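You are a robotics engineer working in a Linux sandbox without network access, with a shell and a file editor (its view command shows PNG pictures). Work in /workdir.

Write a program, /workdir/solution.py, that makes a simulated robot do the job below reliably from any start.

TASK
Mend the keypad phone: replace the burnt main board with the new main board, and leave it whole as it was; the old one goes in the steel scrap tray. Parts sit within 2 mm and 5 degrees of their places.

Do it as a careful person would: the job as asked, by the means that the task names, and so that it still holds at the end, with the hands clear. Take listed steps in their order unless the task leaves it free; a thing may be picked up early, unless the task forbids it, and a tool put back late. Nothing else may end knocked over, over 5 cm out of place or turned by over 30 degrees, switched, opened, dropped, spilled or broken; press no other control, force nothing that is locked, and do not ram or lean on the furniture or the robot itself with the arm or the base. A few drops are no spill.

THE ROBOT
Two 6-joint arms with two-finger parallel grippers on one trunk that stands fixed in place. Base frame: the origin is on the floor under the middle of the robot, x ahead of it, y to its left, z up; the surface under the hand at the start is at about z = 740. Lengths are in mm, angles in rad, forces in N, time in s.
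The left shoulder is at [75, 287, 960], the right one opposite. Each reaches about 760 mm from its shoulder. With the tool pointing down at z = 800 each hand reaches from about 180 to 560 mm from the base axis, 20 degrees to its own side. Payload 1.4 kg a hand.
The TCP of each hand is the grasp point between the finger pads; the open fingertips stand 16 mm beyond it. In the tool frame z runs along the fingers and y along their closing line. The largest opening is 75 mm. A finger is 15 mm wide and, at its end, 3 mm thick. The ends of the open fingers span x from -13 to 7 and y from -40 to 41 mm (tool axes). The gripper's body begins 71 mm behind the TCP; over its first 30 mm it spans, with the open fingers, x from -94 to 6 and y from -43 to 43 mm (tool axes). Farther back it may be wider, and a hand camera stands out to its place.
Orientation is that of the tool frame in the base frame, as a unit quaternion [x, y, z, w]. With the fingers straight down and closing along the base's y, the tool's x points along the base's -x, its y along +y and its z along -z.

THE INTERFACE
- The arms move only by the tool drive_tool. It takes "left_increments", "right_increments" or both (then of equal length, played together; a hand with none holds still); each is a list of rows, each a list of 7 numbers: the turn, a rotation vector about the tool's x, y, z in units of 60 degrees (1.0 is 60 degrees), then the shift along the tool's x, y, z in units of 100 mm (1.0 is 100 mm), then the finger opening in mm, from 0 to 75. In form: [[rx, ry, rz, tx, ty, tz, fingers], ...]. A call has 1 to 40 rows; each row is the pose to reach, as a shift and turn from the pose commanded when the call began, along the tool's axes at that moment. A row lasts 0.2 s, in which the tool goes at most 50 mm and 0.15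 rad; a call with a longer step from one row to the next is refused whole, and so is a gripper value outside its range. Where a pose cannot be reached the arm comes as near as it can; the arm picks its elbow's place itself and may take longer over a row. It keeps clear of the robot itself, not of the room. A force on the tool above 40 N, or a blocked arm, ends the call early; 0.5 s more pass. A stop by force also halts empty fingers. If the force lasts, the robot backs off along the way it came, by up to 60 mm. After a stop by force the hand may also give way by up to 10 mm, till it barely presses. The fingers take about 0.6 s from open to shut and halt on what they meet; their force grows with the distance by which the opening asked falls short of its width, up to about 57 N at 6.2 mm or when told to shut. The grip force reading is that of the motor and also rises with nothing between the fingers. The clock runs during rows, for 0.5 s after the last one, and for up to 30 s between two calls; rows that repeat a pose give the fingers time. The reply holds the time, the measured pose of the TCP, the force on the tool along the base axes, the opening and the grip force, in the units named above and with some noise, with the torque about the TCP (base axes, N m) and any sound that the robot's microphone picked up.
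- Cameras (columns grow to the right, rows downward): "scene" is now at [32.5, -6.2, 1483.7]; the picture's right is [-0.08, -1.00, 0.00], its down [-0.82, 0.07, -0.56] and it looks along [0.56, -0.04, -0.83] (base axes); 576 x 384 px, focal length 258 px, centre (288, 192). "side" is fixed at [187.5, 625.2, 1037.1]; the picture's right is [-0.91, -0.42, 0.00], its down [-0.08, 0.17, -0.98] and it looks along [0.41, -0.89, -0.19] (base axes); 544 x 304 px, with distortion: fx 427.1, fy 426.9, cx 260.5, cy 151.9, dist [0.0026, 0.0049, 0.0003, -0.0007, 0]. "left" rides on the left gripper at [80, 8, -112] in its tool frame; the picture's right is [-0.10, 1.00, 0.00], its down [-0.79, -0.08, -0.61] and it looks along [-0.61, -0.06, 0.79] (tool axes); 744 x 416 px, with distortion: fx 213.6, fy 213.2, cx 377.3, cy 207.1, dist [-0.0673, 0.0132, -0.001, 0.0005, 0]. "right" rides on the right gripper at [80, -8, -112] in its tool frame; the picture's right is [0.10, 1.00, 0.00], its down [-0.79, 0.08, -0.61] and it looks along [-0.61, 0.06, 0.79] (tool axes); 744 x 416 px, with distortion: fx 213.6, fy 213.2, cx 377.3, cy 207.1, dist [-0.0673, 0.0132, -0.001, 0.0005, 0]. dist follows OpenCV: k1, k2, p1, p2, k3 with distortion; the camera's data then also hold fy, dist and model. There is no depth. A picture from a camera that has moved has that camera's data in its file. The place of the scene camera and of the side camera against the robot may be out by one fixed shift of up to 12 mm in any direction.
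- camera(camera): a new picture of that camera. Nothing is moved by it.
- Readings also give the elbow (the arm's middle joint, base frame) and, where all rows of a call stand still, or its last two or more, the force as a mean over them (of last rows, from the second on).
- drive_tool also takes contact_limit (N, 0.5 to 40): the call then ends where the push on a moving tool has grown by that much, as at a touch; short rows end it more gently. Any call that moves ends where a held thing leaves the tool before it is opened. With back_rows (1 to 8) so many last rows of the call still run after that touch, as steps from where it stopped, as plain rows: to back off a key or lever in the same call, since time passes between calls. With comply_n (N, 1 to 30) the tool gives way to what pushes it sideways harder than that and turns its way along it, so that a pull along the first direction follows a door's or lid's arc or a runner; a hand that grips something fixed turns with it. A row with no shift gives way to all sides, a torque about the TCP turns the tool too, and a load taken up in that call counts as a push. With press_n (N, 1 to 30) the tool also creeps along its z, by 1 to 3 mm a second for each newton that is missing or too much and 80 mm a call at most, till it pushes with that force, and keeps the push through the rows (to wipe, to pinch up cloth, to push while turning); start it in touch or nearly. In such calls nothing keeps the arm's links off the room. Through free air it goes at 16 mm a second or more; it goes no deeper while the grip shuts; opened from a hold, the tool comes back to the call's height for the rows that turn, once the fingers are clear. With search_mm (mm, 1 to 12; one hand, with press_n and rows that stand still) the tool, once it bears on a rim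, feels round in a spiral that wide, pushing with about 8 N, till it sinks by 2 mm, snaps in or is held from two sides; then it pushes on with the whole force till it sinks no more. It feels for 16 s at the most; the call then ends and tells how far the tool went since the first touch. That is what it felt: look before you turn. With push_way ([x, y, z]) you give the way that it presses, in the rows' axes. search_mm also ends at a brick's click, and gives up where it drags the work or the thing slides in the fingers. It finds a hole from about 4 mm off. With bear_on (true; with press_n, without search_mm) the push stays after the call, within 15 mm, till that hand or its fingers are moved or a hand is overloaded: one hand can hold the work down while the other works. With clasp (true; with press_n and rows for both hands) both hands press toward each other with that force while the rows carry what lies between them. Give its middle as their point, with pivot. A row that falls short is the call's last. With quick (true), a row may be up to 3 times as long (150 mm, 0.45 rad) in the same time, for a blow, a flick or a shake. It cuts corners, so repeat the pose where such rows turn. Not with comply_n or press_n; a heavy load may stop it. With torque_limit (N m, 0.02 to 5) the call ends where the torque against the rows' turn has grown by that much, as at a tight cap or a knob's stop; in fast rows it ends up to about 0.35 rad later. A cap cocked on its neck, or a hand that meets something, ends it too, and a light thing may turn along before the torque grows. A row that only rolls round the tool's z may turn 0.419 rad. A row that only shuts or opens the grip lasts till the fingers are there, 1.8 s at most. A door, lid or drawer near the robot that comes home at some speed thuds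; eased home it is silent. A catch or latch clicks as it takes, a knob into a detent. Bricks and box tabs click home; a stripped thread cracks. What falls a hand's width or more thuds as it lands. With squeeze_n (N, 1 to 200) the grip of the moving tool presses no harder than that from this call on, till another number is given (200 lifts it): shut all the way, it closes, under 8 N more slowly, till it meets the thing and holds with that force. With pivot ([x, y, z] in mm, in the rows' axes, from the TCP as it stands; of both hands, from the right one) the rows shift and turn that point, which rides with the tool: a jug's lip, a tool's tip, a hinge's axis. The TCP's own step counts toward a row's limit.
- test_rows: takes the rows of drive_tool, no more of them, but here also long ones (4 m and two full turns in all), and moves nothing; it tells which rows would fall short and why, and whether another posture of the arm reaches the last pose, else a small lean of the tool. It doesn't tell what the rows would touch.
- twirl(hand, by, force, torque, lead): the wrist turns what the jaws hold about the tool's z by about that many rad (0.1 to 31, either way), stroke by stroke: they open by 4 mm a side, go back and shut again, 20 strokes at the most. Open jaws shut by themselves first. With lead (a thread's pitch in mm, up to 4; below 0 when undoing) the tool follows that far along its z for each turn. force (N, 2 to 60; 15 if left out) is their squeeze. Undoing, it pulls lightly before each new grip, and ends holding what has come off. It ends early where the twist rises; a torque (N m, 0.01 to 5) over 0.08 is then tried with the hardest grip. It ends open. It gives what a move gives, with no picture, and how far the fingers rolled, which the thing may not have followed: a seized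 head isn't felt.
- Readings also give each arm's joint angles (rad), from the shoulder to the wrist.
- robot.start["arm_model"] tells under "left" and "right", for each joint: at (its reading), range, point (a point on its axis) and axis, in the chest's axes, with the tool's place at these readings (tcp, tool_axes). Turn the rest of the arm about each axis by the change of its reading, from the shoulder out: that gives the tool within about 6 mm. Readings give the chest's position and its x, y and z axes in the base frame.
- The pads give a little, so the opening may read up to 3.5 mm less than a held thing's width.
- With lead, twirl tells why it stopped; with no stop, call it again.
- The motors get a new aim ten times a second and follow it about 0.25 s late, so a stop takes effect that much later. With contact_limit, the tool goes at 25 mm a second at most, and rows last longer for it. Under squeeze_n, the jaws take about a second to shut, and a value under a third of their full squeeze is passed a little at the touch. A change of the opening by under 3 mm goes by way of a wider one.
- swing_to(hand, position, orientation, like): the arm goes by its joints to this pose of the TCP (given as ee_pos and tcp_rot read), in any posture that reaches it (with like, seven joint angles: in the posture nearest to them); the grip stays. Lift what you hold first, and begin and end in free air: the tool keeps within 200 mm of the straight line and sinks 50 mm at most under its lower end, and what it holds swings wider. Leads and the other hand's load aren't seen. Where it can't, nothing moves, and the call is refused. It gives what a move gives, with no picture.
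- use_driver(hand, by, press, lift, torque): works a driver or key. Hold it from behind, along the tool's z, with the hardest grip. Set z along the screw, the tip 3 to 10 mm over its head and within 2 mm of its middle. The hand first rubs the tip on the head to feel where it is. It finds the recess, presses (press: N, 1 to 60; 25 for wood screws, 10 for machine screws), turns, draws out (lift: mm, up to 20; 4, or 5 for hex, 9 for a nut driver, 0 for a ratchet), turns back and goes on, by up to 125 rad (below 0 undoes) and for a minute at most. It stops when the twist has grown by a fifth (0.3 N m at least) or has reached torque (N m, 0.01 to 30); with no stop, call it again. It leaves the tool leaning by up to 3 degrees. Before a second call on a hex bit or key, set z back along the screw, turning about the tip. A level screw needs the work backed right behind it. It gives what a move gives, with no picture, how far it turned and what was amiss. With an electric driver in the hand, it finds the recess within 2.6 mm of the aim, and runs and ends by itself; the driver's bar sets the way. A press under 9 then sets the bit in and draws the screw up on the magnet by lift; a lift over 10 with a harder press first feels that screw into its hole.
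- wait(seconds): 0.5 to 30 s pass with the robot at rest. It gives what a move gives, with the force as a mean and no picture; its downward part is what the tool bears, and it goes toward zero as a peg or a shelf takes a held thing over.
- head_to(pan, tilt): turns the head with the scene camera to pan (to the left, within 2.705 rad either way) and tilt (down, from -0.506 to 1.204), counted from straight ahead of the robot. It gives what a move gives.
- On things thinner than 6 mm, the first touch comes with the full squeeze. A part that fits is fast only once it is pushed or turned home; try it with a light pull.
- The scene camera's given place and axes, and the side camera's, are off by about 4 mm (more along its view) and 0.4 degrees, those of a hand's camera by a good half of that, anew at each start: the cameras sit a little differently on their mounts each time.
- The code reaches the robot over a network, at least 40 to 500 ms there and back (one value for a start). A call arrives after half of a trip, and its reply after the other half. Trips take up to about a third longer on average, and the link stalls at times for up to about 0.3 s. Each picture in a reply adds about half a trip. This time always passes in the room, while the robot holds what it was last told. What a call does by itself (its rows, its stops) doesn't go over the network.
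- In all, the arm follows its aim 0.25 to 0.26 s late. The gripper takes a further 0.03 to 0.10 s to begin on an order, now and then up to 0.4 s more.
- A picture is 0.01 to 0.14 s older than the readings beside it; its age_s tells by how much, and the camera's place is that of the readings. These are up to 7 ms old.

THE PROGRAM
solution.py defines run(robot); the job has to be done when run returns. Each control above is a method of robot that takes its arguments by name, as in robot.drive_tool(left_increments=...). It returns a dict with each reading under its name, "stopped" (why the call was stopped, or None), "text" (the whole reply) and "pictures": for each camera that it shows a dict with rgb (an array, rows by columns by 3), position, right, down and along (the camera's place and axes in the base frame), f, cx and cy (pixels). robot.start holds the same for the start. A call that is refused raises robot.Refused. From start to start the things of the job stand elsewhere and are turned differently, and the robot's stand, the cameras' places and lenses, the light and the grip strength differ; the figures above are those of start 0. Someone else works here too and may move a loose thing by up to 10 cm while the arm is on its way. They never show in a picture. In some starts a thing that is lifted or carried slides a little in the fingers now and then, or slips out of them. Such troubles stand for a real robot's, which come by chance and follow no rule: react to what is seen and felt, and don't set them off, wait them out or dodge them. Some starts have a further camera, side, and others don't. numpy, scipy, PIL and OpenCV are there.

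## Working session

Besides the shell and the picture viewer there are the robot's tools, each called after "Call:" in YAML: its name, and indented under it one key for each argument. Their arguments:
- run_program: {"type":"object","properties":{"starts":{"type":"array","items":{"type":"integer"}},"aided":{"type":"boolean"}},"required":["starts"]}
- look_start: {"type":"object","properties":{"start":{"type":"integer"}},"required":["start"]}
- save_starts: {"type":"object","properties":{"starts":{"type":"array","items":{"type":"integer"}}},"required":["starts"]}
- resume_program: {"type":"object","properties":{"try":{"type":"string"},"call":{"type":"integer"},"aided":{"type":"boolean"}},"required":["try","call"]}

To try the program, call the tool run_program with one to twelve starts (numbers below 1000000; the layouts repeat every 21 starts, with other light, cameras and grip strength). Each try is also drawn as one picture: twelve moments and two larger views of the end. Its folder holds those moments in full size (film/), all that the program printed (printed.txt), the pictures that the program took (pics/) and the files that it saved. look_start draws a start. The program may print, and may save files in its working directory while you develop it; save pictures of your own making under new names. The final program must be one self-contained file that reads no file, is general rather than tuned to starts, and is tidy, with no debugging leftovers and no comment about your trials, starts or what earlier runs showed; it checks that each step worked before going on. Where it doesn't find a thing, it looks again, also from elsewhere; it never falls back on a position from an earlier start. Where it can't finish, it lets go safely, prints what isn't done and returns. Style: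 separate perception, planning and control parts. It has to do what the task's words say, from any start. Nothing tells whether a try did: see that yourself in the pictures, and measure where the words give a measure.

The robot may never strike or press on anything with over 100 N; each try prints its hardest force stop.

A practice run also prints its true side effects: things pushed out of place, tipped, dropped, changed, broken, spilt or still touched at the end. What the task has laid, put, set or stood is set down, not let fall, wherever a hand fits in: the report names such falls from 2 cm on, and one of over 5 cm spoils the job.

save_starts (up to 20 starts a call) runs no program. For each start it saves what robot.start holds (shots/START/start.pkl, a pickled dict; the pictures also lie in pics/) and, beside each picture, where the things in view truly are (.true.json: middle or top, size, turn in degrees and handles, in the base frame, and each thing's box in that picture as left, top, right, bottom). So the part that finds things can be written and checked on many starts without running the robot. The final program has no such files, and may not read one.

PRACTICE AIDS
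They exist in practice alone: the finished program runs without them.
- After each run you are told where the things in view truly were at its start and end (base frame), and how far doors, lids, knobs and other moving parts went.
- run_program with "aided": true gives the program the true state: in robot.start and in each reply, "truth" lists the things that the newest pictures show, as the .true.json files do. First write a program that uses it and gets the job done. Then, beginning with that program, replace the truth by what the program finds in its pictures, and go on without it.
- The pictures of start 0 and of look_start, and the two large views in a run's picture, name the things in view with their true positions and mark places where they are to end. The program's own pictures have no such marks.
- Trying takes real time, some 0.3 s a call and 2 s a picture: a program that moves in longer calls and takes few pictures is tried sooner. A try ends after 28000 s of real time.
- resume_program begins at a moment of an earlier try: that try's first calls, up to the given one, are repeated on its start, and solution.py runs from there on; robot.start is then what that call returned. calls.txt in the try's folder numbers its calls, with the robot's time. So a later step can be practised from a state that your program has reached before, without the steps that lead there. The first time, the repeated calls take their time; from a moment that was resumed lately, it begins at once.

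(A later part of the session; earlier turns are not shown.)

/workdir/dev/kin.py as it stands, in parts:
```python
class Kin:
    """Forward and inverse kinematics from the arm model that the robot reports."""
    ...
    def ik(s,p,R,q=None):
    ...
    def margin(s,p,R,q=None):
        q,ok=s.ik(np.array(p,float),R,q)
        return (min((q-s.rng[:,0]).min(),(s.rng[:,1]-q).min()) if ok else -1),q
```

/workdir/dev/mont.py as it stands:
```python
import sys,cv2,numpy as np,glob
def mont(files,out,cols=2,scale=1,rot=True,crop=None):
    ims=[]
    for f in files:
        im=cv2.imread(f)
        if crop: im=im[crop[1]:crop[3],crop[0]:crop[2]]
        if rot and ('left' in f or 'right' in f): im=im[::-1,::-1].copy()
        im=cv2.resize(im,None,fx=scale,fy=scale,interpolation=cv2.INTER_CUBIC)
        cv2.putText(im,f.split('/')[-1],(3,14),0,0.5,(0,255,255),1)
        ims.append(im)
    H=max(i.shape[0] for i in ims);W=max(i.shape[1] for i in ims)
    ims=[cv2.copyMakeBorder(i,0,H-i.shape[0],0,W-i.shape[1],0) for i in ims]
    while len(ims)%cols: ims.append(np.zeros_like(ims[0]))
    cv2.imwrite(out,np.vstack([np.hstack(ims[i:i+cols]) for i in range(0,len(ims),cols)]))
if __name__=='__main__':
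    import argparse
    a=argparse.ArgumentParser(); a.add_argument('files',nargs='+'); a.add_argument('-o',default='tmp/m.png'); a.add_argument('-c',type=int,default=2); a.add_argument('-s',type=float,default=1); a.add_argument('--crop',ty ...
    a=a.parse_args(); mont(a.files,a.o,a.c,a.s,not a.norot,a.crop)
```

View /workdir/tmp/m.png

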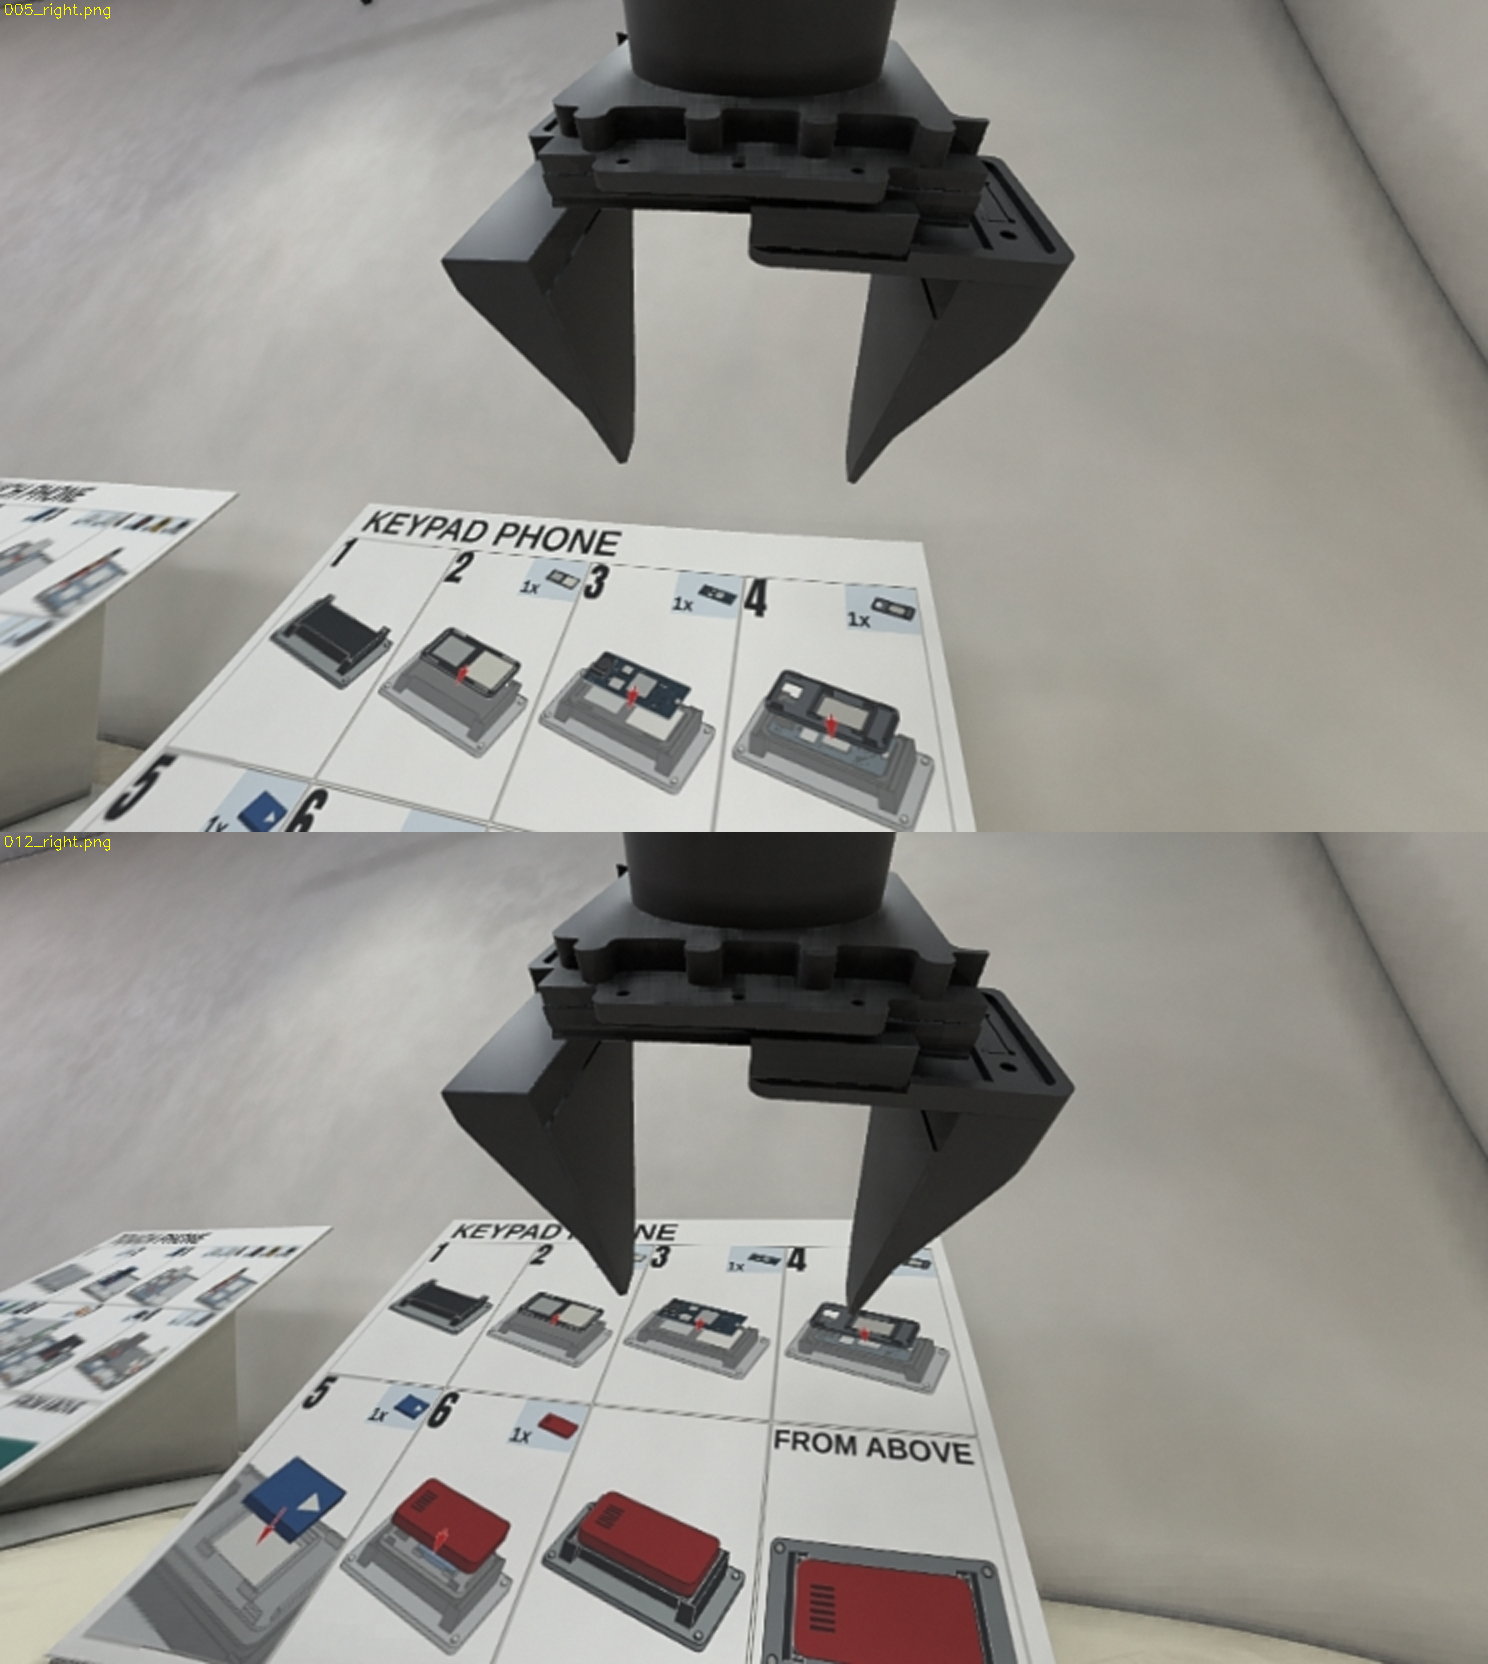

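```bash
cd /workdir; cat > dev/base.py <<'EOF'
import numpy as np, cv2, pickle, time
from scipy.spatial.transform import Rotation as Rot
np.set_printoptions(precision=2,suppress=True,linewidth=200)
DOWN = np.array([[-1.,0,0],[0,1,0],[0,0,-1]])
def rz(a): return Rot.from_euler('z',a,degrees=True).as_matrix()
def ry(a): return Rot.from_euler('y',a,degrees=True).as_matrix()
def rx(a): return Rot.from_euler('x',a,degrees=True).as_matrix()
def rv(R): return np.degrees(Rot.from_matrix(R).as_rotvec())
def ori(yaw,lean): return rz(yaw)@DOWN@ry(-lean)
LOG=[]
class Arm:
    def __init__(s, robot, side):
        s.robot=robot; s.side=side; s.read(robot.start)
        s.cp=s.p.copy(); s.cR=s.R.copy(); s.g=75.
    def read(s,r):
        s.r=r; s.p=np.array(r[s.side+'_ee_pos']); s.R=Rot.from_quat(r[s.side+'_tcp_rot']).as_matrix()
        s.F=np.array(r[s.side+'_force']); s.w=r[s.side+'_grip_width']; s.gf=r[s.side+'_grasp_force']; s.q=np.array(r[s.side+'_joint angles'])
    def rows(s,p,R,g,step=30,ang=0.1,hold=0):
        d=s.cR.T@(np.array(p,float)-s.cp); rv=Rot.from_matrix(s.cR.T@R).as_rotvec()
        n=max(1,int(np.ceil(max(np.linalg.norm(d)/step,np.linalg.norm(rv)/ang))))
        n=min(n,40-hold)
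        rows=[[*(rv*k/n/(np.pi/3)),*(d*k/n/100),g] for k in range(1,n+1)]
        return [[float(x) for x in r] for r in rows+[rows[-1]]*hold]
    def go(s,p=None,R=None,g=None,step=30,ang=0.1,hold=0,tag='',free=True,**kw):
        p=s.cp if p is None else np.array(p,float); R=s.cR if R is None else R; g=s.g if g is None else g
        r=s.robot.drive_tool(**{s.side+'_increments':s.rows(p,R,g,step,ang,hold)},**kw)
        s.read(r); s.g=g; s.cp=p.copy(); s.cR=R.copy()
        print(tag,s.side[0],'t',r['clock'],'cmd',np.round(p,1),'err',np.round(s.p-p,1),'rot',np.round(rv(s.R@R.T),1),'F',s.F,'w',s.w,s.gf,'q',s.q,r['stopped'] or '')
        extra=[l for l in r['text'].split('\n') if not l.startswith(('left','right','clock','chest','head'))]
        if extra: print('   >>',extra)
        if r['stopped'] or (free and np.linalg.norm(s.p-p)>12): s.cp=s.p.copy(); s.cR=s.R.copy()
        return r
def snap(robot,cam,tag,arm=None):
    r=robot.camera(camera=cam)
    LOG.append((tag,cam,r, None if arm is None else arm.r))
    pickle.dump(LOG,open('log.pkl','wb'))
    return r
EOF
cat > tmp/t3.py <<'EOF'
exec(open('dev/base.py').read()); exec(open('dev/kin.py').read())
st=pickle.load(open('shots/0/start.pkl','rb'))
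K={s:Kin(st,s) for s in('left','right')}
leans=np.arange(-5,46,5); print(leans)
def mg(s,p,R):
    q,ok=K[s].ik(np.array(p,float),R,[0.3,1.0,1.0,1.0,1.57,1. if (R[1,0]>0)==(s=='right') else -1.])
    lo=K[s].rng[:,0].copy(); lo[2]=0.25
    return min((q-lo).min(),(K[s].rng[:,1]-q).min()) if ok else -1
for y in (-180,-130,-85,-35,15,65,115):
  for dz in (0,30,60):
    print(y,dz,np.array([mg('left',[507,y,785+dz],ori(-90,l)) for l in leans]))
for p,R in [([507,15,820],ori(-90,25)),([507,-20,820],ori(-90,30)),([507,50,830],ori(-90,20)),([470,15,830],ori(-90,5)),([440,15,830],ori(90,-20)),([440,0,830],ori(0,0)),([480,60,830],ori(0,10)),([520,40,830],ori(0,45)),([480,40,810],ori(0,50)),([400,50,900],ori(-90,0))]:
    print(p,K['left'].margin(p,R))
print(K['right'].margin([350,50,910],ori(0,60)))
EOF
python3 tmp/t3.py
```

```text
[-5  0  5 10 15 20 25 30 35 40 45]
-180 0 [-1 -1 -1 -1 -1 -1 -1 -1 -1 -1 -1]
-180 30 [-1 -1 -1 -1 -1 -1 -1 -1 -1 -1 -1]
-180 60 [-1 -1 -1 -1 -1 -1 -1 -1 -1 -1 -1]
-130 0 [-1.   -1.   -1.   -1.   -1.   -1.   -1.   -1.   -1.   -1.    0.38]
-130 30 [-1.   -1.   -1.   -1.   -1.   -1.   -1.   -1.   -1.   -1.    0.31]
-130 60 [-1.   -1.   -1.   -1.   -1.   -1.   -1.   -1.   -1.   -1.    0.16]
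-85 0 [-1.   -1.   -1.   -1.   -1.   -1.   -1.   -1.    0.35  0.56  0.71]
-85 30 [-1.   -1.   -1.   -1.   -1.   -1.   -1.   -1.    0.25  0.51  0.67]
-85 60 [-1.   -1.   -1.   -1.   -1.   -1.   -1.   -1.   -1.    0.42  0.61]
-35 0 [-1.   -1.   -1.   -1.   -1.   -1.    0.38  0.57  0.71  0.83  0.87]
-35 30 [-1.   -1.   -1.   -1.   -1.   -1.    0.27  0.51  0.66  0.79  0.87]
-35 60 [-1.   -1.   -1.   -1.   -1.   -1.   -1.    0.4   0.59  0.73  0.84]
15 0 [-1.   -1.   -1.    0.09  0.42  0.56  0.67  0.77  0.86  0.92  0.83]
15 30 [-1.   -1.   -1.   -1.    0.32  0.46  0.58  0.68  0.78  0.87  0.83]
15 60 [-1.   -1.   -1.   -1.    0.05  0.35  0.47  0.58  0.68  0.78  0.83]
65 0 [-1.    0.22  0.36  0.47  0.56  0.65  0.72  0.8   0.87  0.89  0.8 ]
65 30 [-1.    0.06  0.26  0.38  0.47  0.56  0.64  0.71  0.78  0.85  0.8 ]
65 60 [-1.   -1.    0.12  0.26  0.37  0.46  0.54  0.62  0.69  0.76  0.8 ]
115 0 [0.33 0.42 0.5  0.57 0.63 0.69 0.74 0.79 0.82 0.8  0.77]
115 30 [0.24 0.33 0.41 0.48 0.54 0.6  0.65 0.71 0.75 0.8  0.77]
115 60 [0.12 0.22 0.31 0.38 0.44 0.5  0.56 0.61 0.66 0.71 0.75]
[507, 15, 820] (np.float64(0.5603952647988845), array([ 0.52,  1.04,  0.9 ,  0.98,  1.19, -1.01]))
[507, -20, 820] (np.float64(0.6095881988736302), array([ 0.55,  1.08,  0.84,  0.93,  1.13, -0.95]))
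[507, 50, 830] (np.float64(0.4871685946332094), array([ 0.48,  1.  ,  0.93,  1.05,  1.26, -1.06]))
[470, 15, 830] (np.float64(0.24038624167149347), array([ 0.65,  1.15,  0.65,  1.3 ,  1.5 , -0.91]))
[440, 15, 830] (np.float64(0.00661721417897132), array([0.46, 0.7 , 1.6 , 0.68, 1.26, 2.05]))
[440, 0, 830] (np.float64(0.1273544537438558), array([0.62, 1.22, 0.51, 1.41, 1.57, 0.62]))
[480, 60, 830] (np.float64(0.5085984327549795), array([0.5 , 0.96, 1.01, 1.03, 1.65, 0.5 ]))
[520, 40, 830] (np.float64(1.1200959331318954), array([0.61, 0.7 , 1.64, 0.12, 1.99, 0.46]))
[480, 40, 810] (np.float64(1.0326977987604558), array([ 0.68,  0.63,  1.92, -0.15,  2.07,  0.48]))
[400, 50, 900] (np.float64(0.26455467806254296), array([ 0.71,  0.74,  1.13,  1.27,  1.57, -0.86]))
(np.float64(0.6399705629334562), array([1.12, 0.38, 1.9 , 0.22, 2.47, 0.81]))
```

```bash
cd /workdir; cat > dev/e1.py <<'EOF'
def run(robot):
    L=Arm(robot,'left'); R=Arm(robot,'right')
    R.go([300,-200,950],ori(0,30))
    L.go([400,80,900],ori(-45,0))
    L.go([400,80,900],ori(-90,0))
    R.go([330,-60,900],ori(20,60)); snap(robot,'right','finger',R); snap(robot,'left','f',L)
    L.go(g=20); snap(robot,'right','finger',R); snap(robot,'left','f',L)
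    L.go([400,80,900],ori(0,0),g=75);snap(robot,'right','finger',R)
    R.go([300,-250,950],ori(0,30))
    L.go([450,60,880],ori(-60,20))
    for p,Q in [([507,15,850],ori(-90,25)),([507,15,815],ori(-90,25)),([507,-20,820],ori(-90,30)),([507,50,830],ori(-90,20)),([470,15,830],ori(-90,8)),([520,0,830],ori(-60,30)),([440,0,830],ori(0,3)),([480,60,830],ori(0,10)),([520,40,830],ori(0,45)),([480,40,810],ori(0,50)),([470,-30,810],ori(0,45))]:
        L.go(p,Q); snap(robot,'left','c',L)
    L.go([480,200,850],ori(-60,20))
    for p,Q in [([485,201,800],ori(-113,20)),([485,201,800],ori(-90,-10)),([485,201,790],ori(-23,0)),([470,201,785],ori(-23,50)),([470,201,795],ori(-23,-15))]:
        L.go(p,Q); snap(robot,'left','n',L)
EOF
cat dev/base.py dev/e1.py > solution.py
```

```text
(no output)
```

Call:
run_program:
  starts: [1]
  aided: true

```text
start 1: the program ran to its end; ended at 61 s after 46 calls; force stops 0; side effects: none; picture: runs/004_start1/film.png
truly, at the start (base frame, mm): new main board middle [485.0, 201.0, 758.0], turned -113.0 degrees; front shell middle [507.0, 15.0, 769.0], turned -90.0 degrees; red back cover middle [507.0, 15.0, 776.0], turned -90.0 degrees; scrap top [512.0, -180.0, 746.0], turned -90.0 degrees; parts stand middle [485.0, 201.0, 748.0], turned -113.0 degrees; steel scrap tray middle [512.0, -180.0, 751.0], turned -90.0 degrees; blue main board middle [538.0, 377.0, 755.0], turned -90.0 degrees
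truly, at the end (base frame, mm): new main board middle [487.0, 200.0, 758.0], turned -114.0 degrees; front shell middle [507.0, 15.0, 769.0], turned -90.0 degrees; red back cover middle [507.0, 15.0, 776.0], turned -90.0 degrees; scrap top [512.0, -180.0, 746.0], turned -90.0 degrees; parts stand middle [486.0, 200.0, 748.0], turned -113.0 degrees; blue main board middle [538.0, 377.0, 755.0], turned -90.0 degrees; white speaker cover middle [612.0, 389.0, 752.0], turned -90.0 degrees; parts stand middle [610.0, 425.0, 748.0], turned -90.0 degrees; black phone battery middle [538.0, 459.0, 757.0], turned -90.0 degrees; grey board cover middle [612.0, 455.0, 753.0], turned -90.0 degrees; steel scrap tray middle [512.0, -180.0, 751.0], turned -90.0 degrees; teal back cover middle [692.0, 425.0, 751.0], turned -90.0 degrees; parts stand middle [625.0, -155.0, 748.0], turned -90.0 degrees; leaflet middle [867.0, 59.0, 873.0], turned -92.0 degrees; phone frame middle [545.0, 625.0, 765.0], turned -90.0 degrees
cmd [507.  15. 850.] err [ 0.3 -0.5  1.3] rot [ 0.  -0.3 -0. ] F [-9.8  5.1 -1.1] w 75.0 0.0 q [ 0.52  1.02  0.    0.81  1.08  1.2  -1.01] 
 l t 24.4 cmd [507.  15. 815.] err [ 0.1 -1.   4. ] rot [-0.  -0.3  0.1] F [ 2.  -1.1  1.9] w 75.0 0.1 q [ 0.52  1.03  0.    0.91  0.96  1.2  -1.01] 
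 l t 25.9 cmd [507. -20. 820.] err [1.6 1.8 2.5] rot [ 0.3 -0.4  0.4] F [-11.3   7.   -0.2] w 75.0 0.1 q [ 0.55  1.07  0.    0.85  0.92  1.14 -0.95] 
 l t 27.6 cmd [507.  50. 830.] err [ 0.9 -2.4 -2.6] rot [-0.4  0.3 -0.1] F [ 5.8 -3.7 -0.5] w 75.0 0.0 q [ 0.48  1.01  0.    0.91  1.05  1.25 -1.06] 
 l t 29.2 cmd [470.  15. 830.] err [1.  0.3 1. ] rot [-0.4 -0.3 -0.1] F [-5.3  3.5 -1.4] w 75.0 0.0 q [ 0.64  1.07  0.    0.79  1.19  1.46 -0.93] 
 l t 31.7 cmd [520.   0. 830.] err [-1.9 -0.7 -2.8] rot [ 0.5  0.3 -0. ] F [11.1 -6.7 -1.5] w 75.0 0.1 q [ 0.54  0.93  0.    1.11  0.64  1.33 -0.45] 
 l t 35.3 cmd [440.   0. 830.] err [ 0.8 -0.3  2.7] rot [-0.5 -0.4 -0.2] F [ 8.3 -5.2  0.3] w 75.0 0.0 q [0.62 1.1  0.   0.72 1.26 1.6  0.62] 
 l t 36.9 cmd [480.  60. 830.] err [-0.1  0.1 -3.5] rot [0.2 0.7 0.1] F [10.6 -6.5  0.1] w 75.0 0.0 q [0.5  0.97 0.   0.98 1.04 1.65 0.5 ] 
 l t 39.4 cmd [520.  40. 830.] err [-0.2  0.5 -4.6] rot [-0.   0.4  0.4] F [ 3.6 -2.3  1.5] w 75.0 0.0 q [0.61 0.71 0.   1.63 0.12 1.99 0.47] 
 l t 40.9 cmd [480.  40. 810.] err [ 4.3 -0.8  1.4] rot [-0.4 -0.6  0.3] F [ 2.  -2.1  1.7] w 75.0 0.2 q [ 0.68  0.63  0.    1.91 -0.16  2.08  0.48] 
 l t 42.5 cmd [470. -30. 810.] err [1.  3.6 2.7] rot [ 0.  -0.5  0.3] F [-5.2  6.7 -0.2] w 75.0 0.0 q [0.79 0.76 0.   1.6  0.17 2.11 0.62] 
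 l t 46.0 cmd [480. 200. 850.] err [-0.6  0.4  0.6] rot [ 0.1 -0.4  0.1] F [-5.4  0.1 -0.2] w 75.0 0.0 q [ 0.21  0.58  0.    1.58  0.73  1.32 -0.81] 
 l t 48.7 cmd [485. 201. 800.] err [ 1.1 -1.3  1.8] rot [-0.2 -0.5  0.2] F [-6.7  1.1  0.1] w 75.0 0.0 q [ 0.2   0.81  0.    1.39  1.    1.23 -1.79] 
 l t 51.2 cmd [485. 201. 800.] err [1.2 0.2 0.7] rot [-0.3 -0.3  0.1] F [ 2.8 -0.1 -0.5] w 75.0 0.1 q [ 0.38  0.9   0.    1.28  1.02  1.73 -1.18] 
 l t 54.6 cmd [485. 201. 790.] err [-0.7 -0.2 -1.3] rot [ 0.5  0.4 -0.4] F [ 0.9 -1.4 -0.6] w 75.0 0.1 q [ 0.25  0.99  0.    1.13  1.03  1.58 -0.16] 
 l t 57.5 cmd [470. 201. 785.] err [3.2 3.  5.3] rot [ 0.9 -0.7  1. ] F [ 2.3 -0.7 -0.1] w 75.0 0.2 q [ 0.19  0.47  0.    2.37 -0.57  1.43 -0.14] 
 l t 60.9 cmd [470. 201. 795.] err [19.1 -4.9 -5.2] rot [-1.9 -5.1 -0.2] F [-12.9   4.3  -0.4] w 75.0 0.1 q [ 0.26  1.26  0.    0.62  1.42  1.6  -0.14]
```

```bash
cd /workdir/runs/004_start1/pics; ls *.png | tr '\n' ' '; python3 /workdir/dev/mont.py $(ls 0*_right.png | sed -n '2,4p') $(ls 0*_left.png | sed -n '2,3p') -s 1.3 -c 2 -o /workdir/tmp/m.png;  python3 /workdir/dev/mont.py $(ls 0*_left.png | sed -n '4,14p') -s 1 -c 2 -o /workdir/tmp/m2.png
```

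```text
000_left.png 000_right.png 000_scene.png 000_side.png 006_right.png 007_left.png 009_right.png 010_left.png 013_right.png 018_left.png 020_left.png 022_left.png 025_left.png 027_left.png 030_left.png 032_left.png 035_left.png 037_left.png 039_left.png 042_left.png 046_left.png 048_left.png 051_left.png 053_left.png 056_left.png 
```

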